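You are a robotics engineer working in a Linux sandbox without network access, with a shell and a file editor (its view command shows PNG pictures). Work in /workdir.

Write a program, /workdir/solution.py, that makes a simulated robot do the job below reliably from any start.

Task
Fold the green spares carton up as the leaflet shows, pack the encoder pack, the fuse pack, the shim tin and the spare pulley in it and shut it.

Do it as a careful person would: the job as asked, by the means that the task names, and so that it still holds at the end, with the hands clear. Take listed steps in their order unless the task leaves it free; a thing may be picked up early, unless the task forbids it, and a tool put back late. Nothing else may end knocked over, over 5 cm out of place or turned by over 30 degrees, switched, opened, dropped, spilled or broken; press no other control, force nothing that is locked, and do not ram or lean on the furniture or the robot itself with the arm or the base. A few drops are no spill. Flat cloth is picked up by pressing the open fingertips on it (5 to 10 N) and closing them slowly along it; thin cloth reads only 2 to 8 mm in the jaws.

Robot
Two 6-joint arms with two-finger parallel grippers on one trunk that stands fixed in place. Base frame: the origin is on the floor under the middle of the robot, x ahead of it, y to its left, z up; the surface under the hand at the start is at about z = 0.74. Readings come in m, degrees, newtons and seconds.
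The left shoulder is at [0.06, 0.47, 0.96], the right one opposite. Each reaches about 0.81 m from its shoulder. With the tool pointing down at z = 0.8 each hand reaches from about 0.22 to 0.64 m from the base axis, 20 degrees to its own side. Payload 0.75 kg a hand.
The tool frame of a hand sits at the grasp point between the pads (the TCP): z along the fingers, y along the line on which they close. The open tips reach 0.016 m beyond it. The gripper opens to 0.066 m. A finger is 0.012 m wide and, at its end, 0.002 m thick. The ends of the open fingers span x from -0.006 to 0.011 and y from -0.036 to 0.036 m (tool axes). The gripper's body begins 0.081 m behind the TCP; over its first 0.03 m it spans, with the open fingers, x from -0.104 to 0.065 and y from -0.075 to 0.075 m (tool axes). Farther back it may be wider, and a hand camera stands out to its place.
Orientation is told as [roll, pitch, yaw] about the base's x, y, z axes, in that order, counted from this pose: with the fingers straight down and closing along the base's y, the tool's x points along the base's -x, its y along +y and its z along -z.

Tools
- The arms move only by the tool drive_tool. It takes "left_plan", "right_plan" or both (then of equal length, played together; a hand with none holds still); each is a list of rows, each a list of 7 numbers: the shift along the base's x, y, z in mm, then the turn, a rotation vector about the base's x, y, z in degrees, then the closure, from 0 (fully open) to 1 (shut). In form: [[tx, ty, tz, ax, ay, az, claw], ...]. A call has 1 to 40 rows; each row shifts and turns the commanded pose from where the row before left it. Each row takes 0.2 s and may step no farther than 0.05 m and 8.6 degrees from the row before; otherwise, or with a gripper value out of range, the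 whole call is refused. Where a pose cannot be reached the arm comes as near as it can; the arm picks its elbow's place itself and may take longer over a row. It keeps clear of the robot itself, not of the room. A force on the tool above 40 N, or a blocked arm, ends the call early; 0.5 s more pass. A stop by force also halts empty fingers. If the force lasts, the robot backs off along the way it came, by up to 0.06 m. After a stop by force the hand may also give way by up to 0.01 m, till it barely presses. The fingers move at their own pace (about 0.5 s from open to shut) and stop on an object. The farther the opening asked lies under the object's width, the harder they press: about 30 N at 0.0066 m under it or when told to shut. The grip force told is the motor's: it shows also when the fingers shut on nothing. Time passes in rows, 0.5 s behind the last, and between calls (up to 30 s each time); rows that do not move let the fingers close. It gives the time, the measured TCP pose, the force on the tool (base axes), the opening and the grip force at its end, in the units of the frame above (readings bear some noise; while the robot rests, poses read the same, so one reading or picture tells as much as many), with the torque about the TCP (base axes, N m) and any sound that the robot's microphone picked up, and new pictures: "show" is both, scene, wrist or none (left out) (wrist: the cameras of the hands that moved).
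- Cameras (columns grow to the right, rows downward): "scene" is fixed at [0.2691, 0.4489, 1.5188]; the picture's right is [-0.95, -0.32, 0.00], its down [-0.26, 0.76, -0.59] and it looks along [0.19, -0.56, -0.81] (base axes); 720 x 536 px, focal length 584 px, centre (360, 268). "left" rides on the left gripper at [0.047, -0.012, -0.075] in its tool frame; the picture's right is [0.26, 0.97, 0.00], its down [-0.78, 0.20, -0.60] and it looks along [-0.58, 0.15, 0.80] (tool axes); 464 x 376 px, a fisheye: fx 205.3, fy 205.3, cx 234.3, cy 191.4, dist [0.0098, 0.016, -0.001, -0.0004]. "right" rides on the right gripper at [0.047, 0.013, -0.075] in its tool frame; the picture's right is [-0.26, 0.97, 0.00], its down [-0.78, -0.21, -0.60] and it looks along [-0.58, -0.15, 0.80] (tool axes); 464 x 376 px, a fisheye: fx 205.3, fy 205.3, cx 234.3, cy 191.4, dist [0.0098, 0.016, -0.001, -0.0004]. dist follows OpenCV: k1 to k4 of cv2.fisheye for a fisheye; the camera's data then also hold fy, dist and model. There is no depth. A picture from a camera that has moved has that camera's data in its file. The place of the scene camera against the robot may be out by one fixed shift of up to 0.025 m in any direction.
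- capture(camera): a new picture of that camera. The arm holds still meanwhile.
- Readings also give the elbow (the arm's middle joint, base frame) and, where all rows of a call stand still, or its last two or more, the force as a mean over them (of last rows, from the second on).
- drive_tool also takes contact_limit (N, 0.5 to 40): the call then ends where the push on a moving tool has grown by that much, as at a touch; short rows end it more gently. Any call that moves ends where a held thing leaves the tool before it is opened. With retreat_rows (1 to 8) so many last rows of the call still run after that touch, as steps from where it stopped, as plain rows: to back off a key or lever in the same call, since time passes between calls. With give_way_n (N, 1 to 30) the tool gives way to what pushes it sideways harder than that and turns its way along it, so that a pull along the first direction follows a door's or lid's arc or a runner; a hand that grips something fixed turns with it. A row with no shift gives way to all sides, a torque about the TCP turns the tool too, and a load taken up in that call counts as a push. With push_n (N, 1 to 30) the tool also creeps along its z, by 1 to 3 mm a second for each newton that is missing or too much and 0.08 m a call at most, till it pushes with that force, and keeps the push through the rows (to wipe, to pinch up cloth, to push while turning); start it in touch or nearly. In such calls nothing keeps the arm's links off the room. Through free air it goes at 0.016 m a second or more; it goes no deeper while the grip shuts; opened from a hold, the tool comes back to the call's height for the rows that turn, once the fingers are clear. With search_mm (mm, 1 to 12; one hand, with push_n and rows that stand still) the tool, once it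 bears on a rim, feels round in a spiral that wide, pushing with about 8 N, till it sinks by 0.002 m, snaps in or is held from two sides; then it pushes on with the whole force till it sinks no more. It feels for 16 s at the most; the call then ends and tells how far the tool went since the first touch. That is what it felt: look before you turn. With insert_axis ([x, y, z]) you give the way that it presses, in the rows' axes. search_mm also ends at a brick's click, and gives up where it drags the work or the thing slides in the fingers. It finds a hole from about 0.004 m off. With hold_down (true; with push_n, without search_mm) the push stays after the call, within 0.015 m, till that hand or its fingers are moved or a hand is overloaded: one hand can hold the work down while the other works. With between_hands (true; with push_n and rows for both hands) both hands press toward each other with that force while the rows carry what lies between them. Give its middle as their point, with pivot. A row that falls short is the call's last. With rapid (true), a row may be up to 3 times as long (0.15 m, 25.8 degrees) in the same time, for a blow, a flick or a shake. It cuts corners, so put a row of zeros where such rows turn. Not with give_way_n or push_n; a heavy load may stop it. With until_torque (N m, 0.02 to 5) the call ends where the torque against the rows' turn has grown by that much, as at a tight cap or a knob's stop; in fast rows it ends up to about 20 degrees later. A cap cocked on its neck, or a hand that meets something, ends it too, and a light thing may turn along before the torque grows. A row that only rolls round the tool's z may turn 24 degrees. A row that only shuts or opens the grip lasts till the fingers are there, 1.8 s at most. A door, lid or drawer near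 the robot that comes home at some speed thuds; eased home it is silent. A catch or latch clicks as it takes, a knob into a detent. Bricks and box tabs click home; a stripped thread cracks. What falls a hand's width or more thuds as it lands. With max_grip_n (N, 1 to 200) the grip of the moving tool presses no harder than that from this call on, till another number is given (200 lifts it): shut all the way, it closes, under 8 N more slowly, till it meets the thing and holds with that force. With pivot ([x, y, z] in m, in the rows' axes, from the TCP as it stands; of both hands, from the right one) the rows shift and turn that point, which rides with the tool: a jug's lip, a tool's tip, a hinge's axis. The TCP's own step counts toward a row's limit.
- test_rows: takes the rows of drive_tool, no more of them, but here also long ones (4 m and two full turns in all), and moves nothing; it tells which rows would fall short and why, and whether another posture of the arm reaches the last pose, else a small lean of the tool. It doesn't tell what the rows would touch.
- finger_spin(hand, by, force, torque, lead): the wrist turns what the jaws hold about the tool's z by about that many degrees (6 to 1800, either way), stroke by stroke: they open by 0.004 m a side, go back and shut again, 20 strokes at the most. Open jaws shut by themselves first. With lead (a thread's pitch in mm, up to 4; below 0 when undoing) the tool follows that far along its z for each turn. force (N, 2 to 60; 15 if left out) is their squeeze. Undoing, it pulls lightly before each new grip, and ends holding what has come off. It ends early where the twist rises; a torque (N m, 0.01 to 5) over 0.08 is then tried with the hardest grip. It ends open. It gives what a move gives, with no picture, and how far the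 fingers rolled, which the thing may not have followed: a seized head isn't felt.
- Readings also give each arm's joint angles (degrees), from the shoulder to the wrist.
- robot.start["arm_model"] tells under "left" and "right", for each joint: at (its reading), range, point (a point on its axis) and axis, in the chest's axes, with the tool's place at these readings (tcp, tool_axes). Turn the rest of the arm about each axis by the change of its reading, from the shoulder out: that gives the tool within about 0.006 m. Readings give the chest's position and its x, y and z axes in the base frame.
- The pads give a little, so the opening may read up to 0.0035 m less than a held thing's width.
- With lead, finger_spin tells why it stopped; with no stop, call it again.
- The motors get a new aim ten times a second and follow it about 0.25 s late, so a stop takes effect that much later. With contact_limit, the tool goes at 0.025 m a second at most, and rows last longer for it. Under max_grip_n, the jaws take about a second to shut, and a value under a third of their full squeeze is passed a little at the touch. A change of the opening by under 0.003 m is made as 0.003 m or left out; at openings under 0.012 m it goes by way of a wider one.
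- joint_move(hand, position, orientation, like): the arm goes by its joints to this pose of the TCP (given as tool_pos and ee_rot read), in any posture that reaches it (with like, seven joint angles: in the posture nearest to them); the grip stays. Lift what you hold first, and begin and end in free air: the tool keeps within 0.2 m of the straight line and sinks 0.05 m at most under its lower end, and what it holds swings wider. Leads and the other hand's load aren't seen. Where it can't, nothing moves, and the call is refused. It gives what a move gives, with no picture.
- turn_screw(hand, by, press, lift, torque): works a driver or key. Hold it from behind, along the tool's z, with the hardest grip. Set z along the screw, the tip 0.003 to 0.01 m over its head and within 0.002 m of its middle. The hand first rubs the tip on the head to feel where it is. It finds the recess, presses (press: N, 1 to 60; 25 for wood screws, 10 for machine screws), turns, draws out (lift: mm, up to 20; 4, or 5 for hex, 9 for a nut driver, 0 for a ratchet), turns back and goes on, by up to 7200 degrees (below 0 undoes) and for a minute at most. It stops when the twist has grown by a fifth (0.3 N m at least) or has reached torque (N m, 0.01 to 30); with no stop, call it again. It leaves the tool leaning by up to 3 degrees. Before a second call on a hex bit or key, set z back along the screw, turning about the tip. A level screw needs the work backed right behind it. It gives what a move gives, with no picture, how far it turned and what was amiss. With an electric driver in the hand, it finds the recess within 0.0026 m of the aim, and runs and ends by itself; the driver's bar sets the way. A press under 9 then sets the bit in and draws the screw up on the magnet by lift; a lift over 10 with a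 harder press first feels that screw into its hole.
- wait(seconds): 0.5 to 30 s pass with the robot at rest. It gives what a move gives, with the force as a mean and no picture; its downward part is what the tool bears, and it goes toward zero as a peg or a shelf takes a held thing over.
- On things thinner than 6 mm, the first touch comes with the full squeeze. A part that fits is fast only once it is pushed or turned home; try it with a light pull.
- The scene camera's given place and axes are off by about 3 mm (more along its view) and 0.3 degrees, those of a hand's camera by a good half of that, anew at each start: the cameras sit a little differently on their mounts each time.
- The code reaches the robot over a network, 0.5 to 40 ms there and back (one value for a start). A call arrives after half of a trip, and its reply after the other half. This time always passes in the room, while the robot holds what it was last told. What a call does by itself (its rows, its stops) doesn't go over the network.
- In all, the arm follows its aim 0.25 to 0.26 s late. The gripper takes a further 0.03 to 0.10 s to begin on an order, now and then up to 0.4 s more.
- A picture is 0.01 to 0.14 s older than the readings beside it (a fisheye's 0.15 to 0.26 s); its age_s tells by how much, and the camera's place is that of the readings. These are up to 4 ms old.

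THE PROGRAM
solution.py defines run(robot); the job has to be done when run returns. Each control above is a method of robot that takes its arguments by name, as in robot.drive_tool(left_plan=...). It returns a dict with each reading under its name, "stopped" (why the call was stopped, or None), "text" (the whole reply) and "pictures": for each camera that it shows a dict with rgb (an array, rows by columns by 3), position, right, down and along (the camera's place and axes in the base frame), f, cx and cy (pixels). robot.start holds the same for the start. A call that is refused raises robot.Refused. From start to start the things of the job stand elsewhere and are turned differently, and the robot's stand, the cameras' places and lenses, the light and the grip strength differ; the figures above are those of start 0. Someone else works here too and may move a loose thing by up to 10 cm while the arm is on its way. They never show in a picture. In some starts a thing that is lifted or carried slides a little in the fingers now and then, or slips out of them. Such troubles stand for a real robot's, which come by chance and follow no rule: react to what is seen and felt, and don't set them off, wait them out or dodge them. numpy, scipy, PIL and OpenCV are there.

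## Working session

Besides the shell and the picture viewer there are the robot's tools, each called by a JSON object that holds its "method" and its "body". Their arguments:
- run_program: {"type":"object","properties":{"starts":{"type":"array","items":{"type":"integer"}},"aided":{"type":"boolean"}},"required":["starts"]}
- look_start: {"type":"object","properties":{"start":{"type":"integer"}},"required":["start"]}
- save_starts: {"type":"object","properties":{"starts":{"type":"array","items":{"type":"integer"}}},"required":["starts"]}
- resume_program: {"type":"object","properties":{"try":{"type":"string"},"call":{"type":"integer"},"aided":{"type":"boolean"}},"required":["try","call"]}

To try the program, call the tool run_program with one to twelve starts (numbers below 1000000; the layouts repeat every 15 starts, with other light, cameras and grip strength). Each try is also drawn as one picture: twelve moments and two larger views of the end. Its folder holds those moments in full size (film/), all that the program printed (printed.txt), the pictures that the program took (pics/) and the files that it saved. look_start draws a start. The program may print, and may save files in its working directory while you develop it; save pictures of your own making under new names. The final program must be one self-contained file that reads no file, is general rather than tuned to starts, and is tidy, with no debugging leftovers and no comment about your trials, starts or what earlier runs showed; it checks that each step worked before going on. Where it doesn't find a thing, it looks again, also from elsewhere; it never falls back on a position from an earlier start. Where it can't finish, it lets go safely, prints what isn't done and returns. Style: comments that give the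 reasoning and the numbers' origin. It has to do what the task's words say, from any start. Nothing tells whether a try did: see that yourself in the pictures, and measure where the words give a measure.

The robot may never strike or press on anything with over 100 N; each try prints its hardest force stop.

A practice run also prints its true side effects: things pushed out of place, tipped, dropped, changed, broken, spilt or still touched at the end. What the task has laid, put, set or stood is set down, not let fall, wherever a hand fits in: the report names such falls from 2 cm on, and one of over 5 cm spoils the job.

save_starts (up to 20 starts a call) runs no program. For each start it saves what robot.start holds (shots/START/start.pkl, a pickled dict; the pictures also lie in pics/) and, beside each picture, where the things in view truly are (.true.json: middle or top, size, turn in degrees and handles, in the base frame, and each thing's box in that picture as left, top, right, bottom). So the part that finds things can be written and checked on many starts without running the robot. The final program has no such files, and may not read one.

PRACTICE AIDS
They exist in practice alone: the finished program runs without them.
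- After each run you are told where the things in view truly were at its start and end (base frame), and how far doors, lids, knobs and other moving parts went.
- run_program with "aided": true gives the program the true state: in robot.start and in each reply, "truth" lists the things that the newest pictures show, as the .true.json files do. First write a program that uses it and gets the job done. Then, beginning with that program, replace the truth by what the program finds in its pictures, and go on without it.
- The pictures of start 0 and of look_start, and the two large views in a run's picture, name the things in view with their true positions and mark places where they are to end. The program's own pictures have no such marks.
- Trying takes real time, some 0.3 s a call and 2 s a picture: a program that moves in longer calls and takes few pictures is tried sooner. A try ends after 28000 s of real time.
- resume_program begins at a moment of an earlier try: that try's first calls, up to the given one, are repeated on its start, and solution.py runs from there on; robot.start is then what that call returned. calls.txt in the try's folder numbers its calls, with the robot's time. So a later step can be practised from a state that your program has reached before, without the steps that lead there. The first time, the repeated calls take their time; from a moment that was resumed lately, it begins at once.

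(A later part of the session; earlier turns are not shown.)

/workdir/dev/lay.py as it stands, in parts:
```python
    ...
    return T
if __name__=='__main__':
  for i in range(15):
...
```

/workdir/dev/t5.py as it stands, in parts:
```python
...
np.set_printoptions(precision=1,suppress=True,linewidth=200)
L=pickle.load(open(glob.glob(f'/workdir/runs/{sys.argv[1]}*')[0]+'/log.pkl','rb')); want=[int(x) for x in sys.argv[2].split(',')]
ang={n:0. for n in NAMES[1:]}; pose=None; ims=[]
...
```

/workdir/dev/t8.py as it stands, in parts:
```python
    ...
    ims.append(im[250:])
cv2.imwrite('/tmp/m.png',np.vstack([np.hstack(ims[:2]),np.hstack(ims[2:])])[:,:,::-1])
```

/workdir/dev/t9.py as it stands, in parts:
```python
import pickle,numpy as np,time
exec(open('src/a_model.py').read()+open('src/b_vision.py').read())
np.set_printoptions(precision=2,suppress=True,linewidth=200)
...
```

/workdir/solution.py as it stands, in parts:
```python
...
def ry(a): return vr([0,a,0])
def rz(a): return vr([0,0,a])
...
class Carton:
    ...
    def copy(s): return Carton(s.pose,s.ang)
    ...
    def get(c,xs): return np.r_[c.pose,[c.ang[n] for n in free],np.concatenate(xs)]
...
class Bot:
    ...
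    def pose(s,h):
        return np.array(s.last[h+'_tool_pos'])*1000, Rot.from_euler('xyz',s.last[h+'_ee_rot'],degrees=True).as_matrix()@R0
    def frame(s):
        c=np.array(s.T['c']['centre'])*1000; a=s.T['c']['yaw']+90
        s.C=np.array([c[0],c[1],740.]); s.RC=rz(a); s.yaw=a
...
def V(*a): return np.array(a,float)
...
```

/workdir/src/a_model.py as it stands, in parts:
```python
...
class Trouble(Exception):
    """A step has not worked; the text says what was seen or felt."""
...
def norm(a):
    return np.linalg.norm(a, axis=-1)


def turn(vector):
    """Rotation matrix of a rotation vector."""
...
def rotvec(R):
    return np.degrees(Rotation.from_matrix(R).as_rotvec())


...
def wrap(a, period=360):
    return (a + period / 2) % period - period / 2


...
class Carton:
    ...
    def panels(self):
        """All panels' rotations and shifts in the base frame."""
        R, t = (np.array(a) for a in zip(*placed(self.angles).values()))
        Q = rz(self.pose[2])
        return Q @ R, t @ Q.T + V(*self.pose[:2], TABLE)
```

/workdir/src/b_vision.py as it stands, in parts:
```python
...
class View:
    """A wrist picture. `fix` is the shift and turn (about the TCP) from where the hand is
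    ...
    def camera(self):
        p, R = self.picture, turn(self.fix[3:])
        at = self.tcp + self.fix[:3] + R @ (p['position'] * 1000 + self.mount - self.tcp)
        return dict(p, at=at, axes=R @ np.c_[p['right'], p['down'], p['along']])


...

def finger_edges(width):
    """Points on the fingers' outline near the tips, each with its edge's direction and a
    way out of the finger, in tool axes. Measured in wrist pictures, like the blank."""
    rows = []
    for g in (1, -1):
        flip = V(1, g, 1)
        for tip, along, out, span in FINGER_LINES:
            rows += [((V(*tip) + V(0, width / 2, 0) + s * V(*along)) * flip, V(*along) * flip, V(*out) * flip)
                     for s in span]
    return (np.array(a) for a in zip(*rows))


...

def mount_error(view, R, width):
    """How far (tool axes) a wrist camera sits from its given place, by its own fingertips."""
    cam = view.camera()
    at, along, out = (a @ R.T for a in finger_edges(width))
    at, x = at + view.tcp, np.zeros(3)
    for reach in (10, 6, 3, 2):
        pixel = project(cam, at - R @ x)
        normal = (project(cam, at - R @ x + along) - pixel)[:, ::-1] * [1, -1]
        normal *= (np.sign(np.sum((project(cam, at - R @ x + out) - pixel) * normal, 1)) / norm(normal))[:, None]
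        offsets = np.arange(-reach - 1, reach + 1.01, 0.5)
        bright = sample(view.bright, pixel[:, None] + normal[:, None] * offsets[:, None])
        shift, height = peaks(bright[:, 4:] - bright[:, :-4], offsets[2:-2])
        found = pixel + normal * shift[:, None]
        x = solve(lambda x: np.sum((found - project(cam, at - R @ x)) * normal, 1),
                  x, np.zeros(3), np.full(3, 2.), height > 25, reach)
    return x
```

```bash
cd /workdir; python3 - <<'E'
s=open('src/b_vision.py').read()
a=s.index("def finger_edges"); b=s.index("def mount_error")
s=s[:a]+'''# The fingers' outline near the tips, measured in wrist pictures: for each straight edge its
# start (y from the jaw), its direction, a way out of the finger and the stretch used.
FINGER_LINES = [
    ((-1.44, 0, 16), (-0.305, 0.07, -1), (-1, 0, 0), range(3, 36, 2)),
    ((8.21, 2, 16), (0.206, 0.412, -1), (1, 1, 0), range(3, 36, 2)),
    ((0, 0, 15.35), (1, 0, 0), (0, 0, 1), range(7)),
]


def finger_edges(width):
    rows = [np.array([V(*start) + V(0, width / 2, 0) + s * V(*along), along, out]) * [1, side, 1]
            for side in (1, -1) for start, along, out, stretch in FINGER_LINES for s in stretch]
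    return np.moveaxis(rows, 1, 0)


'''+s[b:]
open('src/b_vision.py','w').write(s)
E
cat > src/d_arm.py <<'E'

# ---------------------------------------------------------------- the arms

DOWN = np.diag([-1., 1, -1])  # the tool's axes with the fingers down, closing along y
OPEN = 66.
# Links and ranges as in robot.start['arm_model'], whose third joint never moves.
UPPER_ARM, FOREARM, HAND = V(60, 0, 300), 300., 200.
LOWEST, HIGHEST = V(-172, -101, 16, -172, -102, -172), V(172, 68, 175, 172, 123, 172)
# Measured by pressing on the table (N m/rad) and by reversing each joint (degrees).
STIFFNESS = V(67, 270, 210, 40, 110, 10)
SLACK = V(0.13, 0.8, 0.45, 0.15, 0.25, 0.1)


def forward(shoulder, q):
    upper = rz(q[0]) @ ry(q[1])
    lower = upper @ ry(q[2])
    R = lower @ rz(q[3]) @ ry(q[4]) @ rz(q[5])
    return shoulder + upper @ UPPER_ARM + FOREARM * lower[:, 2] + HAND * R[:, 2], R


def inverse(shoulder, p, R, near):
    """Joint angles for a pose, the nearest to `near`. Out of reach, the elbow is straight."""
    wrist = p - HAND * R[:, 2] - shoulder
    upper, kink = norm(UPPER_ARM), np.arctan2(UPPER_ARM[0], UPPER_ARM[2])
    bend = np.arccos(np.clip((wrist @ wrist - upper ** 2 - FOREARM ** 2) / (2 * upper * FOREARM), -1, 1))
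    pitch = (np.arctan2(norm(wrist[:2]), wrist[2]) - kink
             - np.arctan2(FOREARM * np.sin(bend), upper + FOREARM * np.cos(bend)))
    arm = np.degrees([np.arctan2(wrist[1], wrist[0]), pitch, bend + kink])
    M = (rz(arm[0]) @ ry(arm[1] + arm[2])).T @ R
    q = np.r_[arm, np.degrees([np.arctan2(M[1, 2], M[0, 2]), np.arccos(np.clip(M[2, 2], -1, 1)),
                               np.arctan2(M[2, 1], -M[2, 0])])]
    flipped = q * [1, 1, 1, 1, -1, 1] + [0, 0, 0, 180, 0, 180]
    return near + min((wrap(q - near), wrap(flipped - near)), key=lambda d: abs(d).sum())


def in_range(q):
    return bool(np.all((q > LOWEST) & (q < HIGHEST)))


class To:
    """A point on a hand's way: where its tip is, how it is turned from fingers-down, how wide
    it is open (None: as before) and the force it exerts there."""

    def __init__(self, at=None, R=None, width=None, force=(0, 0, 0)):
        self.at, self.R, self.width, self.force = at, R, width, V(*force)


class Frame:
    """Upright axes on the table, mirrored left to right if side is -1."""

    def __init__(self, pose=(0, 0, 0), side=1):
        self.origin, self.mirror = V(*pose[:2], TABLE), np.diag([1., side, 1])
        self.axes = rz(pose[2]) @ self.mirror


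class Arm:
    """Turns a way for the fingertip into rows that allow for friction, load and sag."""

    def __init__(self, name, side, reading):
        self.name, self.side, self.shoulder = name, side, V(60, 470 * side, 960)
        self.frame, self.tip = Frame(), V(3, 0, 16)
        self.mount, self.fixes, self.fix = np.zeros(3), [], np.zeros(6)
        self.q = V(-55 * side, 20, 75, 0, 85, -55 * side)
        # A joint stops short of its aim by sag + slack * (the sense it last moved in).
        self.sense, self.sag, self.slack = np.zeros(6), np.zeros(6), SLACK.copy()
        self.doubt = np.array([np.diag([0.5, 0.25 * s]) ** 2 for s in SLACK])
        self.read(reading)
        self.width = self.opening
        self.restart()

    def read(self, reading):
        angles = reading[self.name + '_ee_rot']
        self.pose = (np.array(reading[self.name + '_tool_pos']) * 1000,
                     Rotation.from_euler('xyz', angles, degrees=True).as_matrix() @ DOWN)
        self.opening = reading[self.name + '_width'] * 1000

    def restart(self):
        """At the start and after a stop, the robot's aim is where the arm stands."""
        self.aim = self.goal = self.pose
        self.q, self.force = self.joints(self.pose), np.zeros(3)
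        self.doubt[:, 0, 0] += 0.1

    def joints(self, pose):
        return inverse(self.shoulder, *pose, self.q)

    def as_read(self, at, R):
        """The reading at which the tip truly is at `at` and the tool truly turned by R."""
        f = self.frame
        R = f.axes @ R @ f.mirror @ DOWN
        return f.origin + f.axes @ at - R @ f.mirror @ self.tip - self.fix[:3], turn(-self.fix[3:]) @ R

    def as_true(self, p, R):
        f, R = self.frame, turn(self.fix[3:]) @ R
        return f.axes.T @ (p + self.fix[:3] + R @ f.mirror @ self.tip - f.origin), f.axes.T @ R @ DOWN @ f.mirror

    @property
    def at(self):
        return self.as_true(*self.pose)[0]

    def jacobian(self, q):
        """Metres that the tip moves, in the frame's axes, for a radian of each joint."""
        def tip(q):
            p, R = forward(self.shoulder, q)
            return self.frame.axes.T @ (p + R @ self.frame.mirror @ self.tip) / 1000
        return np.stack([tip(q + d) - tip(q) for d in np.eye(6) * 0.01], 1) / np.radians(0.01)

    def spring(self):
        """The tip's stiffness in N/mm."""
        J = self.jacobian(self.q)
        return np.linalg.inv(J / STIFFNESS @ J.T) / 1000

    def path(self, way, step, swing):
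        (p, R), width, force = self.as_true(*self.goal), self.width, self.force
        path = []
        for to in way:
            P = p if to.at is None else V(*to.at)
            by = np.zeros(3) if to.R is None else rotvec(to.R @ R.T)
            width = width if to.width is None else to.width
            n = int(max(norm(P - p) / step, norm(by) / swing, norm(to.force - force) / 5) + 0.999) or 1
            path += [(p + (P - p) * s, turn(by * s) @ R, width, force + (to.force - force) * s)
                     for s in np.arange(1, n + 1) / n]
            p, R, _, force = path[-1]
        return path

    def check(self, path):
        q = self.q
        for at, R, _, _ in path:
            before, q = q, inverse(self.shoulder, *self.as_read(at, R), q)
            if np.any((q < np.minimum(LOWEST, before - 0.5)) | (q > np.maximum(HIGHEST, before + 0.5))):
                raise Trouble(f'the {self.name} arm cannot reach')

    def row(self, at, R, width, force):
        """The row that takes the hand on to one point of a path."""
        self.goal, self.width, self.force = self.as_read(at, R), width, force
        q = self.joints(self.goal)
        self.sense = np.clip(self.sense + (q - self.q) / 0.1, -1, 1)
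        self.doubt[:, 0, 0] += 2e-4 * abs(q - self.q)[:5].sum()  # the sag changes with the posture
        self.q = q
        load = np.degrees(self.jacobian(q).T @ force / STIFFNESS) if force.any() else 0
        p, R = forward(self.shoulder, q + self.sag + self.slack * self.sense + load)
        shift, by = p - self.aim[0], rotvec(R @ self.aim[1].T)
        share = 1 / max(1, norm(shift) / 49, norm(by) / 8.5)  # the limits of a row
        self.aim = self.aim[0] + share * shift, turn(share * by) @ self.aim[1]
        return [float(x) for x in (*(share * shift), *(share * by), np.clip(1 - width / OPEN, 0, 1))]

    def learn(self):
        """At rest in free air: a Kalman step on each joint's sag and slack."""
        self.q = self.joints(self.pose)
        short = self.joints(self.aim) - self.q
        for j in np.flatnonzero(abs(self.sense) == 1):
            h = V(1, self.sense[j])
            gain = self.doubt[j] @ h / (h @ self.doubt[j] @ h + 0.06 ** 2)
            miss = np.clip(short[j] - self.sag[j] - self.slack[j] * h[1], -2, 2)
            self.sag[j] += gain[0] * miss
            self.slack[j] = np.clip(self.slack[j] + gain[1] * miss, 0.5 * SLACK[j], 2 * SLACK[j])
            self.doubt[j] -= np.outer(gain, h @ self.doubt[j])


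class Stopped(Trouble):
    """The robot has ended a move early."""


class Bot:
    """The robot and what is known of the table. `near` is the arm on the side that the frame
    calls left and does the work; `far` mostly holds the carton."""

    def __init__(self, robot):
        self.robot = robot
        self.arms = Arm('left', 1, robot.start), Arm('right', -1, robot.start)
        self.carton = self.holding = None
        self.use(1)

    def use(self, side, on_carton=False):
        self.side, self.on_carton = side, on_carton
        self.near, self.far = self.arms[::side]
        for arm in self.arms:
            arm.frame = Frame(self.carton.pose if on_carton else (0, 0, 0), side)

    def mine(self, name):
        """The full name of the near arm's 'side', 'wing', ..."""
        return f'{self.near.name} {name}'

    def note(self, reading):
        for arm in self.arms:
            arm.read(reading)
        if reading['stopped']:
            for arm in self.arms:
                arm.restart()
            raise Stopped(reading['stopped'])
        return reading['text']

    def wait(self, seconds):
        return self.note(self.robot.wait(seconds=seconds))

    def move(self, near=(), far=(), step=25, swing=6, rest=0, **options):
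        """Plays ways for one or both hands, then `rest` rows of standing still."""
        paths = {arm: arm.path(way, step, swing) for arm, way in ((self.near, near), (self.far, far)) if way}
        rows, text = max(map(len, paths.values())) + rest, ''
        for arm, path in paths.items():
            arm.check(path)
            path += [path[-1]] * (rows - len(path))
        for i in range(0, rows, 40):
            plans = {arm.name + '_plan': [arm.row(*point) for point in path[i:i + 40]]
                     for arm, path in paths.items()}
            text += self.note(self.robot.drive_tool(**plans, **options))
        return text

    def glide(self, near=(), far=(), within=None, step=40):
        """A move through free air, corrected till the tips are `within` mm of their goals."""
        for _ in range(4):
            self.move(near, far, step=step, swing=7.5, rest=2)
            for arm, way in ((self.near, near), (self.far, far)):
                if way:
                    arm.learn()
            near, far = ([To()] if way and within and norm(arm.at - arm.as_true(*arm.goal)[0]) > within else ()
                         for arm, way in ((self.near, near), (self.far, far)))
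            if not near and not far:
                return

    def view(self, arm):
        """A picture from a hand that has come to rest. Its fix is expected near the mean of
        those found so far: the error changes by some 3 mm and 1 degree with the posture."""
        picture = self.robot.capture(camera=arm.name)['pictures'][arm.name]
        tcp, R = arm.pose
        if not arm.fixes:
            return View(picture, tcp, R @ arm.mount)
        return View(picture, tcp, R @ arm.mount, np.mean(arm.fixes, 0), (3, 3, 3, 1.5, 1.5, 1.5))

E
cat > src/z_debug.py <<'E'

# ================================================================ DEV ONLY
import pickle, glob, time, traceback
from scipy.spatial import cKDTree
np.set_printoptions(precision=1, suppress=True, linewidth=250)
OUT, PICS, TRUTH, NEW, CALLS = [], [], {}, set(), [0]
def log(*a): OUT.append(' '.join(str(x) for x in a))
def fmt(a): return '(' + ','.join(f'{x:.0f}' for x in a) + ')'
def fm1(a): return '(' + ','.join(f'{x:.1f}' for x in a) + ')'
def short(n): return ''.join(w[0] for w in n.split())
TN = {'ls':'left side','rs':'right side','lfe':'left front ear','rfe':'right front ear','lbe':'left back ear','rbe':'right back ear','fw':'front wall','wt':'wall top','iw':'inner wall','bw':'back wall','l':'lid','llw':'left wing','rlw':'right wing','tf':'tuck'}
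def true_carton():
    t = TRUTH.get('c')
    if not t: return None
    c = Carton((t['centre'][0]*1000, t['centre'][1]*1000, t['yaw']+90))
    for n, v in TRUTH.items():
        if n.startswith('c ') and 'moves' in v: c.angles[TN[short(n[2:])]] = v['now']
    return c
class Spy:
    def __init__(s, r): s.r = r; s.start = r.start; s.Refused = r.Refused; s.last = r.start; s.take(r.start)
    def take(s, r):
        if 'left_tool_pos' in r: s.last = r
        if r.get('pictures'): NEW.clear()
        for t in r.get('truth') or []:
            n = t['name'].replace('green spares carton', 'c'); TRUTH[n] = t; NEW.add(n)
        return r
    def __getattr__(s, n):
        def call(**k):
            CALLS[0] += 1; return s.take(getattr(s.r, n)(**k))
        return call
def box(x, y, z, d=8): return np.stack(np.meshgrid(*[np.linspace(a, b, int((b-a)/d)+2) for a, b in (x, y, z)]), -1).reshape(-1, 3)
BODY = np.vstack([box((-15,25),(-75,75),(-105,-78),12), box((-105,-60),(-22,22),(-140,-90),14), box((-60,-15),(-15,15),(-135,-105),14), box((35,66),(-28,28),(-105,-72),12), box((-30,35),(-36,36),(-215,-105),18)])
def hand_points(w):
    return np.vstack([[(x, g*(w/2+y), 16-d) for d in np.arange(0,80,6) for x in np.linspace(-1.5-.305*d, 8.2+.206*d, 3) for y in (.07*d, 2+min(.412*d,30)) for g in (1,-1)], BODY])
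_y, _x = np.nonzero(LABELS[::8, ::8] >= 0); CI = LABELS[::8, ::8][_y, _x]; CP = np.c_[_x*4.-180, _y*4.-150, np.full(len(_x), 1.5)]
def caller():
    st = [f for f in traceback.extract_stack()[:-1] if f.name not in ('move','glide','_move','_glide','caller','servo','_view','view','look','_look','steer')]
    return f'{st[-1].name}:{st[-1].lineno}'
_m, _v = Bot.move, Bot.view
def _move(s, near=(), far=(), step=25, swing=6, rest=0, **o):
    P = {a: a.path(w, step, swing) for a, w in ((s.near, near), (s.far, far)) if w}; worst = {}; n = max(map(len, P.values()))
    if s.carton: Rc, tc = s.carton.panels(); tree = cKDTree(np.einsum('nij,nj->ni', Rc[CI], CP) + tc[CI])
    for k in sorted(set(list(range(0, n, 2)) + [n-1])):
        W = []
        for a in s.arms:
            if a in P: pt = P[a][min(k, len(P[a])-1)]; (p, R), w = a.as_read(*pt[:2]), pt[2]
            else: (p, R), w = a.pose, a.width
            G = hand_points(w); X = p + a.fix[:3] + G @ (turn(a.fix[3:]) @ R).T; W.append(X); b = G[:, 2] < -66
            if a in P:
                d = {'table': X[b, 2].min()-748, 'platform': np.maximum(X[:, 0]-175, X[:, 2]-832).min()}
                if s.carton: d['carton'] = tree.query(X[b], distance_upper_bound=15)[0].min()
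                for m, x in d.items(): worst[a.name[0]+'-'+m] = min(worst.get(a.name[0]+'-'+m, 99), x)
        worst['hands'] = min(worst.get('hands', 99), cKDTree(W[0]).query(W[1], distance_upper_bound=20)[0].min()-5)
    bad = {m: round(x) for m, x in worst.items() if x < 8}; text = ''
    try: text = _m(s, near, far, step, swing, rest, **o); return text
    except Stopped as e: text = 'STOP ' + str(e); raise
    finally:
        r = s.robot.last; t = f"[{r['t']:.0f}] {caller()}"
        for a in P: t += f" {a.name[0].upper()}{fmt(a.at)} e{fm1(a.at-a.as_true(*a.goal)[0])} f{fmt(a.force)} F{fmt(a.frame.axes.T@np.array(r[a.name+'_force']))} w{a.opening:.0f}/{r[a.name+'_gripper_force']:.0f}"
        ex = [l[:80] for l in text.split('\n') if l and not l.startswith(('t:','left_','right_','chest','left joints allow','right joints allow','stops so'))]
        log(t, *ex, f'!!NEAR {bad}' if bad else '')
def _view(s, arm):
    v = _v(s, arm)
    PICS.append(dict(tag=caller(), cam=arm.name, pic=v.picture, tcp=v.tcp, R=arm.pose[1], mount=v.mount, guess=v.guess, width=arm.opening, carton=s.carton and (s.carton.pose.copy(), dict(s.carton.angles)), truth=[TRUTH[n] for n in NEW if n in TRUTH], view=v))
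    return v
Bot.move, Bot.view = _move, _view
def state(tag, est=None):
    c = true_carton()
    if c is None or 'c' not in NEW: log('   >>', tag, est and fmt(est.pose), est and ' '.join(f'{short(n)}={a:.0f}' for n, a in est.angles.items() if abs(a) > 1)); return
    log('   >>', tag, 'true', fmt(c.pose), 'est', est and fm1(est.pose-c.pose), f"tilt {TRUTH['c']['tilt']}" if TRUTH['c']['tilt'] else '',
        ' '.join(f'{k}={c.angles[n]:.0f}' + (f'~{est.angles[n]:.0f}' if est and abs(est.angles[n]-c.angles[n]) > 3.5 else '') for k, n in TN.items() if abs(c.angles[n]) > .6 or (est and abs(est.angles[n]) > 3.5)))
def snap(bot, cam='near', tag=''):
    name = {'near': bot.near.name, 'far': bot.far.name}.get(cam, cam); r = bot.robot.capture(camera=name)
    PICS.append(dict(tag=tag or caller(), cam=name, pic=r['pictures'][name], truth=r.get('truth'))); state(f'#{len(PICS)-1} {tag}')
def mark(bot, name):
    bot.wait(0.5); st = {k: v for k, v in bot.__dict__.items() if k not in ('robot', 'arms', 'near', 'far')}
    arms = [{k: v for k, v in a.__dict__.items() if k != 'frame'} for a in bot.arms]; c = st.pop('carton')
    pickle.dump((st, arms, c and (c.pose, c.angles), TRUTH, CALLS[0]), open(f'mark_{name}.pkl', 'wb')); log('MARK', name, 'call', CALLS[0], 't', bot.robot.last['t'])
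def load(bot, run, name):
    st, arms, c, T, CALLS[0] = pickle.load(open(glob.glob(f'/workdir/runs/{run}*')[0] + f'/mark_{name}.pkl', 'rb'))
    bot.__dict__.update(st); bot.carton = c and Carton(*c); TRUTH.update(T)
    for a, d in zip(bot.arms, arms): a.__dict__.update(d)
    bot.use(bot.side, bot.on_carton)
def run(robot):
    t0, c0 = time.time(), time.process_time(); bot = Bot(Spy(robot))
    try: main(bot)
    except Trouble as e: log('FAIL', e, traceback.extract_tb(e.__traceback__)[-1].lineno)
    except Exception: log('CRASH', traceback.format_exc())
    finally:
        log(f"END t={bot.robot.last['t']:.0f} calls={CALLS[0]} pics={len(PICS)} real={time.time()-t0:.0f} cpu={time.process_time()-c0:.0f} from {time.strftime('%H:%M:%S', time.gmtime(t0))}")
        for p in PICS:
            v = p.pop('view', None); p['fix'] = v and v.fix
        pickle.dump(PICS, open('log.pkl', 'wb')); open('out.txt', 'w').write('\n'.join(OUT) + '\n')
E
cat > dev/m.sh <<'E'
#!/bin/bash
# dev build: src + debug + main given as text or file
cd /workdir; cat src/[a-y]_*.py src/z_debug.py > solution.py; if [ -f "dev/$1" ]; then cat dev/$1 >> solution.py; else echo -e "def main(bot):\n    $1" >> solution.py; fi; python3 -m py_compile solution.py
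E
chmod +x dev/m.sh
cat > dev/x1.py <<'E'
def main(bot):
    for arm in bot.arms: arm.tip=V(0,0,0)
    for x,lean in ((350,0),(540,15)):
        bot.glide([To((x,190,255),ry(-lean))],[To((x,-190,255),ry(-lean))],within=1)
        for arm in bot.arms: bot.view(arm)
    T={n:np.array(TRUTH[n]['centre'])*1000 for n in ('encoder pack','spare pulley','fuse pack','shim tin') if n in TRUTH}
    for a,b in (('encoder pack','fuse pack'),('spare pulley','shim tin')):
        w=[]
        for n in (a,b):
            arm=bot.arms[n==b]; p=T.get(n,V(400,200*arm.side,0)); d=p[:2]-arm.shoulder[:2]; lean=np.clip((norm(d)-540)/2.5,0,40); d/=norm(d)
            w.append([To((p[0],p[1],190)),To((p[0],p[1],70),turn(V(d[1],-d[0],0)*lean))])
            w[-1][0].R=w[-1][1].R
        bot.glide(*w,within=.7)
        for arm in bot.arms: bot.view(arm)
        bot.glide([w[0][0]],[w[1][0]],within=.7)
    for a in bot.arms: log(a.sag.round(2).tolist(),a.slack.round(2).tolist())
E
dev/m.sh x1.py
```

```text
(no output)
```

{"method": "run_program", "body": {"starts": [1,4,5,11,12], "aided": true}}

```text
start 1: the program ran to its end; ended at 34 s after 32 calls; force stops 0; side effects: none; picture: runs/039_start1/film.png
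truly, at the start (base frame, m): green spares carton middle [0.362, 0.058, 0.741], turned -95.0 degrees; encoder pack middle [0.614, 0.195, 0.749], turned 67.0 degrees; green spares carton inside top [0.363, 0.057, 0.743], turned -95.0 degrees; fuse pack middle [0.483, -0.164, 0.749], turned -27.0 degrees; shim tin middle [0.281, -0.13, 0.749], turned 125.0 degrees; spare pulley middle [0.265, 0.32, 0.748], turned 142.0 degrees; green spares carton right side middle [0.352, -0.055, 0.741], turned to 0.0 degrees (shut 90.0, open 0.0); green spares carton right front ear middle [0.267, -0.048, 0.741], turned to -0.0 degrees (shut 90.0, open 0.0); green spares carton right back ear middle [0.435, -0.062, 0.741], turned to 0.0 degrees (shut 90.0, open 0.0); green spares carton left side middle [0.371, 0.17, 0.741], turned to 0.0 degrees (shut 90.0, open 0.0); green spares carton front wall middle [0.279, 0.064, 0.741], turned to -0.0 degrees (shut 90.0, open 0.0); green spares carton back wall middle [0.445, 0.051, 0.741], turned to -0.0 degrees (shut 90.0, open 0.0); green spares carton left front ear middle [0.286, 0.177, 0.741], turned to -0.0 degrees (shut 90.0, open 0.0); green spares carton wall top middle [0.254, 0.066, 0.741], turned to -0.0 degrees (shut 90.0, open 0.0); green spares carton right lid wing middle [0.517, -0.058, 0.741], turned to 0.0 degrees (shut 90.0, open 0.0); green spares carton left back ear middle [0.453, 0.163, 0.741], turned to 0.0 degrees (shut 90.0, open 0.0)
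truly, at the end (base frame, m): green spares carton middle [0.362, 0.058, 0.741], turned -95.0 degrees; encoder pack middle [0.614, 0.195, 0.749], turned 67.0 degrees; green spares carton inside top [0.363, 0.057, 0.743], turned -95.0 degrees; fuse pack middle [0.483, -0.164, 0.749], turned -27.0 degrees; shim tin middle [0.281, -0.13, 0.749], turned 125.0 degrees; spare pulley middle [0.265, 0.32, 0.748], turned 142.0 degrees; green spares carton right front ear middle [0.267, -0.048, 0.741], turned to -0.0 degrees (shut 90.0, open 0.0); green spares carton right side middle [0.352, -0.055, 0.741], turned to 0.0 degrees (shut 90.0, open 0.0); green spares carton left front ear middle [0.286, 0.177, 0.741], turned to -0.0 degrees (shut 90.0, open 0.0); yellow tray middle [0.405, 0.37, 0.752], turned -180.0 degrees; stamp middle [0.275, 0.5, 0.764], turned 90.0 degrees; green spares carton right back ear middle [0.435, -0.062, 0.741], turned to 0.0 degrees (shut 90.0, open 0.0); green spares carton left side middle [0.371, 0.17, 0.741], turned to 0.0 degrees (shut 90.0, open 0.0); green spares carton front wall middle [0.279, 0.064, 0.741], turned to -0.0 degrees (shut 90.0, open 0.0); green spares carton wall top middle [0.254, 0.066, 0.741], turned to -0.0 degrees (shut 90.0, open 0.0); green spares carton inner wall middle [0.23, 0.068, 0.741], turned to -0.0 degrees (shut 90.0, open 0.0)
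truly, parts that move: green spares carton right side turns from 90 (shut) to 0 (open) degrees: 0 at the start, 0 to 0 on the way, 0 at the end; green spares carton right front ear turns from 90 (shut) to 0 (open) degrees: -0 at the start, -0 to -0 on the way, -0 at the end; green spares carton right back ear turns from 90 (shut) to 0 (open) degrees: 0 at the start, 0 to 0 on the way, 0 at the end; green spares carton left side turns from 90 (shut) to 0 (open) degrees: 0 at the start, 0 to 0 on the way, 0 at the end; green spares carton front wall turns from 90 (shut) to 0 (open) degrees: -0 at the start, -0 to -0 on the way, -0 at the end; green spares carton back wall turns from 90 (shut) to 0 (open) degrees: -0 at the start, -0 to -0 on the way, -0 at the end; green spares carton left front ear turns from 90 (shut) to 0 (open) degrees: -0 at the start, -0 to -0 on the way, -0 at the end; green spares carton wall top turns from 90 (shut) to 0 (open) degrees: -0 at the start, -0 to -0 on the way, -0 at the end

start 4: the program ran to its end; ended at 34 s after 32 calls; force stops 0; side effects: none; picture: runs/039_start4/film.png
truly, at the start (base frame, m): green spares carton middle [0.369, 0.091, 0.741], turned -120.0 degrees; encoder pack middle [0.635, 0.189, 0.749], turned -83.0 degrees; green spares carton inside top [0.37, 0.091, 0.743], turned -120.0 degrees; fuse pack middle [0.323, -0.188, 0.749], turned 45.0 degrees; shim tin middle [0.294, -0.06, 0.749], turned 4.0 degrees; spare pulley middle [0.293, 0.294, 0.748], turned -43.0 degrees; green spares carton right back ear middle [0.383, -0.048, 0.741], turned to 0.0 degrees (shut 90.0, open 0.0); green spares carton left side middle [0.426, 0.189, 0.741], turned to 0.0 degrees (shut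 90.0, open 0.0); green spares carton left front ear middle [0.352, 0.232, 0.741], turned to -0.0 degrees (shut 90.0, open 0.0); green spares carton right side middle [0.312, -0.006, 0.741], turned to 0.0 degrees (shut 90.0, open 0.0); green spares carton right lid wing middle [0.459, -0.08, 0.741], turned to 0.0 degrees (shut 90.0, open 0.0); green spares carton left back ear middle [0.497, 0.147, 0.741], turned to 0.0 degrees (shut 90.0, open 0.0); green spares carton back wall middle [0.441, 0.05, 0.741], turned to -0.0 degrees (shut 90.0, open 0.0); green spares carton right front ear middle [0.238, 0.037, 0.741], turned to -0.0 degrees (shut 90.0, open 0.0); yellow tray middle [0.405, 0.42, 0.752], turned -180.0 degrees; green spares carton front wall middle [0.297, 0.133, 0.741], turned to -0.0 degrees (shut 90.0, open 0.0)
truly, at the end (base frame, m): green spares carton middle [0.369, 0.091, 0.741], turned -120.0 degrees; encoder pack middle [0.635, 0.189, 0.749], turned -83.0 degrees; green spares carton inside top [0.37, 0.091, 0.743], turned -120.0 degrees; fuse pack middle [0.323, -0.188, 0.749], turned 45.0 degrees; shim tin middle [0.294, -0.06, 0.749], turned 4.0 degrees; spare pulley middle [0.293, 0.294, 0.748], turned -43.0 degrees; green spares carton right side middle [0.312, -0.006, 0.741], turned to 0.0 degrees (shut 90.0, open 0.0); green spares carton left front ear middle [0.352, 0.232, 0.741], turned to -0.0 degrees (shut 90.0, open 0.0); green spares carton right back ear middle [0.383, -0.048, 0.741], turned to 0.0 degrees (shut 90.0, open 0.0); green spares carton right front ear middle [0.238, 0.037, 0.741], turned to -0.0 degrees (shut 90.0, open 0.0); green spares carton inner wall middle [0.254, 0.158, 0.741], turned to 0.0 degrees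 (shut 90.0, open 0.0); green spares carton wall top middle [0.275, 0.146, 0.741], turned to -0.0 degrees (shut 90.0, open 0.0); yellow tray middle [0.405, 0.42, 0.752], turned -180.0 degrees; green spares carton front wall middle [0.297, 0.133, 0.741], turned to -0.0 degrees (shut 90.0, open 0.0); green spares carton right lid wing middle [0.459, -0.08, 0.741], turned to 0.0 degrees (shut 90.0, open 0.0); green spares carton left side middle [0.426, 0.189, 0.741], turned to 0.0 degrees (shut 90.0, open 0.0)
truly, parts that move: green spares carton right back ear turns from 90 (shut) to 0 (open) degrees: 0 at the start, 0 to 0 on the way, 0 at the end; green spares carton left side turns from 90 (shut) to 0 (open) degrees: 0 at the start, 0 to 0 on the way, 0 at the end; green spares carton left front ear turns from 90 (shut) to 0 (open) degrees: -0 at the start, -0 to -0 on the way, -0 at the end; green spares carton right side turns from 90 (shut) to 0 (open) degrees: 0 at the start, 0 to 0 on the way, 0 at the end; green spares carton right lid wing turns from 90 (shut) to 0 (open) degrees: 0 at the start, 0 to 0 on the way, 0 at the end; green spares carton left back ear turns from 90 (shut) to 0 (open) degrees: 0 at the start, 0 to 0 on the way, 0 at the end; green spares carton back wall turns from 90 (shut) to 0 (open) degrees: -0 at the start, -0 to -0 on the way, -0 at the end; green spares carton right front ear turns from 90 (shut) to 0 (open) degrees: -0 at the start, -0 to -0 on the way, -0 at the end

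start 5: the program ran to its end; ended at 30 s after 30 calls; force stops 0; side effects: none; picture: runs/039_start5/film.png
truly, at the start (base frame, m): green spares carton middle [0.387, 0.055, 0.741], turned -110.0 degrees; encoder pack middle [0.444, 0.228, 0.749], turned -24.0 degrees; green spares carton inside top [0.389, 0.055, 0.743], turned -110.0 degrees; fuse pack middle [0.524, -0.185, 0.749], turned 56.0 degrees; shim tin middle [0.347, -0.206, 0.749], turned -114.0 degrees; spare pulley middle [0.584, 0.209, 0.748], turned -45.0 degrees; green spares carton left front ear middle [0.345, 0.19, 0.741], turned to -0.0 degrees (shut 90.0, open 0.0); green spares carton left side middle [0.425, 0.162, 0.741], turned to 0.0 degrees (shut 90.0, open 0.0); yellow tray middle [0.405, 0.32, 0.752], turned -180.0 degrees; green spares carton front wall middle [0.309, 0.083, 0.741], turned to -0.0 degrees (shut 90.0, open 0.0); green spares carton wall top middle [0.285, 0.092, 0.741], turned to -0.0 degrees (shut 90.0, open 0.0); green spares carton inner wall middle [0.262, 0.1, 0.741], turned to 0.0 degrees (shut 90.0, open 0.0); green spares carton left back ear middle [0.503, 0.134, 0.741], turned to 0.0 degrees (shut 90.0, open 0.0); green spares carton right side middle [0.349, -0.051, 0.741], turned to 0.0 degrees (shut 90.0, open 0.0); green spares carton right back ear middle [0.427, -0.079, 0.741], turned to 0.0 degrees (shut 90.0, open 0.0); green spares carton right front ear middle [0.269, -0.023, 0.741], turned to -0.0 degrees (shut 90.0, open 0.0)
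truly, at the end (base frame, m): green spares carton middle [0.387, 0.055, 0.741], turned -110.0 degrees; encoder pack middle [0.444, 0.228, 0.749], turned -24.0 degrees; green spares carton inside top [0.389, 0.055, 0.743], turned -110.0 degrees; fuse pack middle [0.524, -0.185, 0.749], turned 56.0 degrees; shim tin middle [0.261, -0.202, 0.749], turned -121.0 degrees; spare pulley middle [0.584, 0.209, 0.748], turned -45.0 degrees; green spares carton left back ear middle [0.503, 0.134, 0.741], turned to 0.0 degrees (shut 90.0, open 0.0); green spares carton left lid wing middle [0.576, 0.097, 0.741], turned to 0.0 degrees (shut 90.0, open 0.0); carton leaflet middle [0.768, 0.118, 0.873], turned -86.0 degrees; green spares carton right back ear middle [0.427, -0.079, 0.741], turned to 0.0 degrees (shut 90.0, open 0.0); green spares carton right side middle [0.349, -0.051, 0.741], turned to 0.0 degrees (shut 90.0, open 0.0); green spares carton left side middle [0.425, 0.162, 0.741], turned to 0.0 degrees (shut 90.0, open 0.0); scrap tray middle [0.505, -0.32, 0.754], turned -90.0 degrees; green spares carton right lid wing middle [0.507, -0.096, 0.741], turned to 0.0 degrees (shut 90.0, open 0.0); yellow tray middle [0.405, 0.32, 0.752], turned -180.0 degrees; green spares carton right front ear middle [0.269, -0.023, 0.741], turned to -0.0 degrees (shut 90.0, open 0.0)
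truly, parts that move: green spares carton left front ear turns from 90 (shut) to 0 (open) degrees: -0 at the start, -0 to -0 on the way, -0 at the end; green spares carton left side turns from 90 (shut) to 0 (open) degrees: 0 at the start, 0 to 0 on the way, 0 at the end; green spares carton front wall turns from 90 (shut) to 0 (open) degrees: -0 at the start, -0 to -0 on the way, -0 at the end; green spares carton wall top turns from 90 (shut) to 0 (open) degrees: -0 at the start, -0 to -0 on the way, -0 at the end; green spares carton inner wall turns from 90 (shut) to 0 (open) degrees: 0 at the start, 0 to 0 on the way, 0 at the end; green spares carton left back ear turns from 90 (shut) to 0 (open) degrees: 0 at the start, 0 to 0 on the way, 0 at the end; green spares carton right side turns from 90 (shut) to 0 (open) degrees: 0 at the start, 0 to 0 on the way, 0 at the end; green spares carton right back ear turns from 90 (shut) to 0 (open) degrees: 0 at the start, 0 to 0 on the way, 0 at the end

start 11: the program ran to its end; ended at 33 s after 32 calls; force stops 0; side effects: none; picture: runs/039_start11/film.png
truly, at the start (base frame, m): green spares carton middle [0.357, 0.089, 0.741], turned -98.0 degrees; encoder pack middle [0.456, 0.271, 0.749], turned -116.0 degrees; green spares carton inside top [0.359, 0.088, 0.743], turned -98.0 degrees; fuse pack middle [0.31, -0.125, 0.749], turned 5.0 degrees; shim tin middle [0.336, -0.244, 0.749], turned 46.0 degrees; spare pulley middle [0.311, 0.277, 0.748], turned 69.0 degrees; green spares carton right side middle [0.341, -0.023, 0.741], turned to 0.0 degrees (shut 90.0, open 0.0); green spares carton right back ear middle [0.422, -0.035, 0.741], turned to 0.0 degrees (shut 90.0,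 open 0.0); green spares carton right front ear middle [0.256, -0.011, 0.741], turned to -0.0 degrees (shut 90.0, open 0.0); green spares carton left side middle [0.373, 0.201, 0.741], turned to 0.0 degrees (shut 90.0, open 0.0); green spares carton right lid wing middle [0.504, -0.037, 0.741], turned to 0.0 degrees (shut 90.0, open 0.0); green spares carton left back ear middle [0.455, 0.188, 0.741], turned to 0.0 degrees (shut 90.0, open 0.0); green spares carton left front ear middle [0.289, 0.213, 0.741], turned to -0.0 degrees (shut 90.0, open 0.0); yellow tray middle [0.405, 0.37, 0.752], turned -180.0 degrees; green spares carton back wall middle [0.439, 0.077, 0.741], turned to -0.0 degrees (shut 90.0, open 0.0); green spares carton front wall middle [0.275, 0.101, 0.741], turned to -0.0 degrees (shut 90.0, open 0.0)
truly, at the end (base frame, m): green spares carton middle [0.357, 0.089, 0.741], turned -98.0 degrees; encoder pack middle [0.456, 0.271, 0.749], turned -116.0 degrees; green spares carton inside top [0.359, 0.088, 0.743], turned -98.0 degrees; fuse pack middle [0.31, -0.125, 0.749], turned 5.0 degrees; shim tin middle [0.388, -0.285, 0.749], turned 47.0 degrees; spare pulley middle [0.311, 0.277, 0.748], turned 69.0 degrees; green spares carton left front ear middle [0.289, 0.213, 0.741], turned to -0.0 degrees (shut 90.0, open 0.0); roller bearing middle [0.455, -0.43, 0.937], turned -90.0 degrees; roller spacer middle [0.455, -0.43, 0.92], turned -90.0 degrees; green spares carton left side middle [0.373, 0.201, 0.741], turned to 0.0 degrees (shut 90.0, open 0.0); roller thumb nut middle [0.455, -0.43, 0.95], turned -90.0 degrees; green wheel middle [0.455, -0.43, 0.901], turned -90.0 degrees; roller spacer middle [0.455, -0.43, 0.882], turned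 -90.0 degrees; orange wheel middle [0.455, -0.43, 0.863], turned -90.0 degrees; yellow tray middle [0.405, 0.37, 0.752], turned -180.0 degrees; roller spacer middle [0.455, -0.43, 0.845], turned -90.0 degrees
truly, parts that move: green spares carton right side turns from 90 (shut) to 0 (open) degrees: 0 at the start, 0 to 0 on the way, 0 at the end; green spares carton right back ear turns from 90 (shut) to 0 (open) degrees: 0 at the start, 0 to 0 on the way, 0 at the end; green spares carton right front ear turns from 90 (shut) to 0 (open) degrees: -0 at the start, -0 to -0 on the way, -0 at the end; green spares carton left side turns from 90 (shut) to 0 (open) degrees: 0 at the start, 0 to 0 on the way, 0 at the end; green spares carton right lid wing turns from 90 (shut) to 0 (open) degrees: 0 at the start, 0 to 0 on the way, 0 at the end; green spares carton left back ear turns from 90 (shut) to 0 (open) degrees: 0 at the start, 0 to 0 on the way, 0 at the end; green spares carton left front ear turns from 90 (shut) to 0 (open) degrees: -0 at the start, -0 to -0 on the way, -0 at the end; green spares carton back wall turns from 90 (shut) to 0 (open) degrees: -0 at the start, -0 to -0 on the way, -0 at the end

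start 12: the program ran to its end; ended at 34 s after 32 calls; force stops 0; side effects: none; picture: runs/039_start12/film.png
truly, at the start (base frame, m): green spares carton middle [0.402, 0.104, 0.741], turned -69.0 degrees; encoder pack middle [0.38, 0.312, 0.749], turned -115.0 degrees; green spares carton inside top [0.404, 0.105, 0.743], turned -69.0 degrees; fuse pack middle [0.536, -0.042, 0.749], turned -166.0 degrees; shim tin middle [0.34, -0.104, 0.749], turned 12.0 degrees; spare pulley middle [0.304, 0.338, 0.748], turned -174.0 degrees; green spares carton right front ear middle [0.363, -0.032, 0.741], turned to -0.0 degrees (shut 90.0, open 0.0); green spares carton inner wall middle [0.279, 0.057, 0.741], turned to -0.0 degrees (shut 90.0, open 0.0); green spares carton wall top middle [0.302, 0.066, 0.741], turned to -0.0 degrees (shut 90.0, open 0.0); green spares carton front wall middle [0.325, 0.074, 0.741], turned to -0.0 degrees (shut 90.0, open 0.0); green spares carton right side middle [0.443, -0.001, 0.741], turned to 0.0 degrees (shut 90.0, open 0.0); green spares carton left front ear middle [0.282, 0.179, 0.741], turned to -0.0 degrees (shut 90.0, open 0.0); green spares carton left side middle [0.362, 0.21, 0.741], turned to 0.0 degrees (shut 90.0, open 0.0); green spares carton left back ear middle [0.439, 0.239, 0.741], turned to 0.0 degrees (shut 90.0, open 0.0); green spares carton right back ear middle [0.52, 0.029, 0.741], turned to 0.0 degrees (shut 90.0, open 0.0); green spares carton back wall middle [0.48, 0.134, 0.741], turned to -0.0 degrees (shut 90.0, open 0.0)
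truly, at the end (base frame, m): green spares carton middle [0.402, 0.104, 0.741], turned -69.0 degrees; encoder pack middle [0.38, 0.312, 0.749], turned -115.0 degrees; green spares carton inside top [0.404, 0.105, 0.743], turned -69.0 degrees; fuse pack middle [0.536, -0.042, 0.749], turned -166.0 degrees; shim tin middle [0.34, -0.104, 0.749], turned 12.0 degrees; spare pulley middle [0.304, 0.338, 0.748], turned -174.0 degrees; green spares carton right front ear middle [0.363, -0.032, 0.741], turned to -0.0 degrees (shut 90.0, open 0.0); green spares carton left side middle [0.362, 0.21, 0.741], turned to 0.0 degrees (shut 90.0, open 0.0); green spares carton right side middle [0.443, -0.001, 0.741], turned to 0.0 degrees (shut 90.0, open 0.0); green spares carton left front ear middle [0.282, 0.179, 0.741], turned to -0.0 degrees (shut 90.0, open 0.0); green spares carton left back ear middle [0.439, 0.239, 0.741], turned to 0.0 degrees (shut 90.0, open 0.0); yellow tray middle [0.455, 0.42, 0.752], turned -180.0 degrees; green spares carton inner wall middle [0.279, 0.057, 0.741], turned to -0.0 degrees (shut 90.0, open 0.0); green spares carton wall top middle [0.302, 0.066, 0.741], turned to -0.0 degrees (shut 90.0, open 0.0); green spares carton front wall middle [0.325, 0.074, 0.741], turned to -0.0 degrees (shut 90.0, open 0.0); stamp middle [0.325, 0.55, 0.764], turned 90.0 degrees
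truly, parts that move: green spares carton right front ear turns from 90 (shut) to 0 (open) degrees: -0 at the start, -0 to -0 on the way, -0 at the end; green spares carton inner wall turns from 90 (shut) to 0 (open) degrees: -0 at the start, -0 to -0 on the way, -0 at the end; green spares carton wall top turns from 90 (shut) to 0 (open) degrees: -0 at the start, -0 to -0 on the way, -0 at the end; green spares carton front wall turns from 90 (shut) to 0 (open) degrees: -0 at the start, -0 to -0 on the way, -0 at the end; green spares carton right side turns from 90 (shut) to 0 (open) degrees: 0 at the start, 0 to 0 on the way, 0 at the end; green spares carton left front ear turns from 90 (shut) to 0 (open) degrees: -0 at the start, -0 to -0 on the way, -0 at the end; green spares carton left side turns from 90 (shut) to 0 (open) degrees: 0 at the start, 0 to 0 on the way, 0 at the end; green spares carton left back ear turns from 90 (shut) to 0 (open) degrees: 0 at the start, 0 to 0 on the way, 0 at the end
```

```bash
cd /workdir; grep -h END runs/039*/out.txt; cat runs/039_start4/out.txt; for s in 1 5 11 12; do tail -3 runs/039_start$s/out.txt | head -2; done; cat > dev/mont.py <<'E'
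import sys,pickle,cv2,numpy as np,glob
# usage: mont.py run[_startN] idx,idx,...|all|cam [cols] [width] [gamma]
def pics(pat):
    return pickle.load(open(sorted(glob.glob(f'/workdir/runs/{pat}' if '_' in pat else f'/workdir/runs/{pat}*'))[-1]+'/log.pkl','rb'))
if __name__=='__main__':
  cols=int(sys.argv[3]) if len(sys.argv)>3 else 3
  W=int(sys.argv[4]) if len(sys.argv)>4 else 464
  g=float(sys.argv[5]) if len(sys.argv)>5 else 0.7
  ims=[]
  for pat in sys.argv[1].split(','):
    L=pics(pat); a=sys.argv[2]
    idx=[i for i,e in enumerate(L) if a=='all' or e['cam']==a] if a[0].isalpha() else [int(x) for x in a.split(',')]
    for i in idx:
        e=L[i]; im=e['pic']['rgb']; im=(255*(im/255.)**g).astype('u1')
        if e['cam']=='scene' and e.get('truth'):
            c=[t for t in e['truth'] if t['name']=='green spares carton']
            if c:
                p=e['pic']; d=np.array(c[0]['centre'])+[0.03,0,0.03]-p['position']; z=d@p['along']
                x=d@p['right']/z*p['f']+p['cx']; y=d@p['down']/z*p['f']+p['cy']; h=0.2/z*p['f']
                im=cv2.warpAffine(im,np.array([[W/2/h,0,W/2-x*W/2/h],[0,W/2/h,W*.405-y*W/2/h]]),(W,int(W*.81)),flags=cv2.INTER_CUBIC)
        im=cv2.resize(im,(W,int(W*.81)),interpolation=cv2.INTER_CUBIC)
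        cv2.putText(im,f"{i} {e['tag']}",(4,16),0,0.5,(255,0,0),2); ims.append(im)
  while len(ims)%cols: ims.append(0*ims[0])
  cv2.imwrite('/tmp/m.png',np.vstack([np.hstack(ims[i:i+cols]) for i in range(0,len(ims),cols)])[:,:,::-1])
E
python3 dev/mont.py 039_start4,039_start12 all 4 400 0.8
```

```text
END t=34 calls=32 pics=8 real=24 cpu=0 from 14:26:10
END t=33 calls=32 pics=8 real=24 cpu=0 from 14:26:10
END t=34 calls=32 pics=8 real=24 cpu=0 from 14:26:10
END t=34 calls=32 pics=8 real=24 cpu=0 from 14:26:09
END t=30 calls=30 pics=8 real=22 cpu=0 from 14:26:20
[2] main:740 L(350,188,254) e(0.1,-2.2,-0.7) f(0,0,0) F(8,-7,2) w66/0 R(349,-193,254) e(-0.8,-2.8,-0.7) f(0,0,0) F(6,7,1) w66/0 
[3] main:740 L(350,190,255) e(-0.4,0.0,0.4) f(0,0,0) F(8,-7,1) w66/0 R(349,-190,254) e(-0.8,-0.2,-0.6) f(0,0,0) F(-6,-5,-2) w66/0 
[4] main:740 R(350,-189,256) e(0.1,0.9,0.6) f(0,0,0) F(6,7,1) w66/0 
[5] main:740 R(349,-190,256) e(-0.6,-0.5,0.9) f(0,0,0) F(-3,-3,-3) w66/0 
[7] main:740 L(543,198,247) e(2.9,7.5,-8.0) f(0,0,0) F(-8,5,-3) w66/0 R(540,-189,252) e(0.3,0.6,-3.0) f(0,0,0) F(-10,-6,-3) w66/0 
[8] main:740 L(538,188,253) e(-2.0,-2.3,-2.2) f(0,0,0) F(-7,5,-3) w66/0 R(540,-189,256) e(0.5,1.0,1.1) f(0,0,0) F(10,6,2) w66/0 
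[10] main:740 L(538,188,254) e(-2.1,-1.8,-1.1) f(0,0,0) F(3,-3,-1) w66/0 R(540,-188,253) e(-0.2,1.7,-2.0) f(0,0,0) F(14,9,3) w66/0 
[11] main:740 L(540,188,255) e(-0.1,-2.1,0.0) f(0,0,0) F(0,-1,-1) w66/0 R(540,-190,255) e(0.0,0.3,-0.2) f(0,0,0) F(1,-1,-4) w66/0 
[14] main:749 L(630,191,63) e(-5.3,1.9,-7.2) f(0,0,0) F(0,-1,3) w66/0 R(320,-186,76) e(-3.4,1.8,5.6) f(0,0,0) F(0,0,3) w66/0 
[15] main:749 L(637,189,71) e(1.9,-0.3,1.0) f(0,0,0) F(-9,5,3) w66/0 R(324,-191,70) e(0.6,-2.9,0.4) f(0,0,0) F(-4,-5,2) w66/0 
[16] main:749 L(635,188,69) e(-0.3,-1.0,-0.6) f(0,0,0) F(6,-3,-2) w66/0 R(326,-189,70) e(2.6,-0.9,0.1) f(0,0,0) F(-4,-5,1) w66/0 
[17] main:749 L(634,189,68) e(-1.2,-0.2,-2.3) f(0,0,0) F(7,-4,-5) w66/0 R(326,-189,70) e(2.5,-0.8,0.1) f(0,0,0) F(3,3,0) w66/0 
[19] main:751 L(636,189,194) e(0.5,-0.3,4.4) f(0,0,0) F(1,-0,-5) w66/0 R(325,-187,193) e(2.2,1.2,2.6) f(0,0,0) F(-0,0,-5) w66/0 
[20] main:751 L(635,190,188) e(0.3,1.1,-1.7) f(0,0,0) F(5,-2,0) w66/0 R(325,-187,193) e(2.0,1.0,2.9) f(0,0,0) F(5,6,-2) w66/0 
[21] main:751 L(635,189,189) e(-0.4,0.0,-1.2) f(0,0,0) F(-10,5,-0) w66/0 R(323,-189,190) e(0.3,-1.0,0.4) f(0,0,0) F(3,3,2) w66/0 
[22] main:751 L(636,189,191) e(0.5,-0.2,1.1) f(0,0,0) F(-7,3,-0) w66/0 R(323,-188,187) e(-0.3,-0.5,-3.0) f(0,0,0) F(-4,-4,-0) w66/0 
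[25] main:749 L(296,294,77) e(3.0,0.5,6.8) f(0,0,0) F(0,-1,4) w66/0 R(291,-62,64) e(-3.0,-1.9,-5.6) f(0,0,0) F(1,2,3) w66/0 
[26] main:749 L(293,295,71) e(0.2,0.8,0.6) f(0,0,0) F(2,-2,2) w66/0 R(296,-59,68) e(1.8,0.6,-1.5) f(0,0,0) F(0,2,-5) w66/0 
[28] main:749 L(293,294,69) e(0.0,0.2,-0.9) f(0,0,0) F(1,-0,4) w66/0 R(294,-60,70) e(0.0,-0.5,-0.2) f(0,0,0) F(3,5,-5) w66/0 
[29] main:749 L(293,293,71) e(0.2,-0.6,1.2) f(0,0,0) F(5,-4,-5) w66/0 
[30] main:751 L(293,290,192) e(0.3,-4.0,2.4) f(0,0,0) F(0,-1,-5) w66/0 R(296,-59,191) e(1.5,0.9,1.2) f(0,0,0) F(1,2,-4) w66/0 
[32] main:751 L(290,292,189) e(-2.8,-2.1,-0.9) f(0,0,0) F(-1,1,2) w66/0 R(294,-60,190) e(0.1,0.2,0.2) f(0,0,0) F(7,10,1) w66/0 
[33] main:751 L(293,293,190) e(0.1,-0.6,0.4) f(0,0,0) F(-4,2,-2) w66/0 
[34] main:751 L(293,293,190) e(0.2,-0.6,0.5) f(0,0,0) F(-1,0,-1) w66/0 
[0.18, 0.72, -0.73, -0.17, 0.17, 0.33] [0.14, 0.88, 0.36, 0.1, 0.16, 0.05]
[-0.04, 0.36, -0.6, 0.02, 0.1, -0.07] [0.13, 0.82, 0.37, 0.15, 0.12, 0.12]
END t=34 calls=32 pics=8 real=24 cpu=0 from 14:26:09
[-0.09, 0.81, 0.05, 0.11, -0.72, -0.22] [0.09, 0.84, 0.49, 0.08, 0.27, 0.06]
[-0.17, 0.24, 0.05, -0.11, -0.12, -0.2] [0.07, 1.02, 0.34, 0.25, 0.18, 0.12]
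[-0.16, -0.64, -0.12, 0.38, -0.09, -0.26] [0.11, 1.04, 0.28, 0.18, 0.15, 0.11]
[-0.15, 0.17, -0.3, -0.23, 0.1, 0.01] [0.12, 0.76, 0.42, 0.16, 0.16, 0.1]
[-0.07, 0.6, -0.44, -0.04, -0.12, 0.01] [0.12, 0.8, 0.42, 0.15, 0.25, 0.16]
[0.03, 0.55, 0.05, -0.3, -0.45, 0.2] [0.16, 0.81, 0.39, 0.11, 0.12, 0.17]
[-0.04, 1.12, -0.57, 0.42, -0.66, -0.13] [0.08, 0.6, 0.49, 0.13, 0.18, 0.12]
[0.28, 0.3, -0.62, -0.47, 0.16, 0.37] [0.12, 0.75, 0.4, 0.25, 0.17, 0.07]
```

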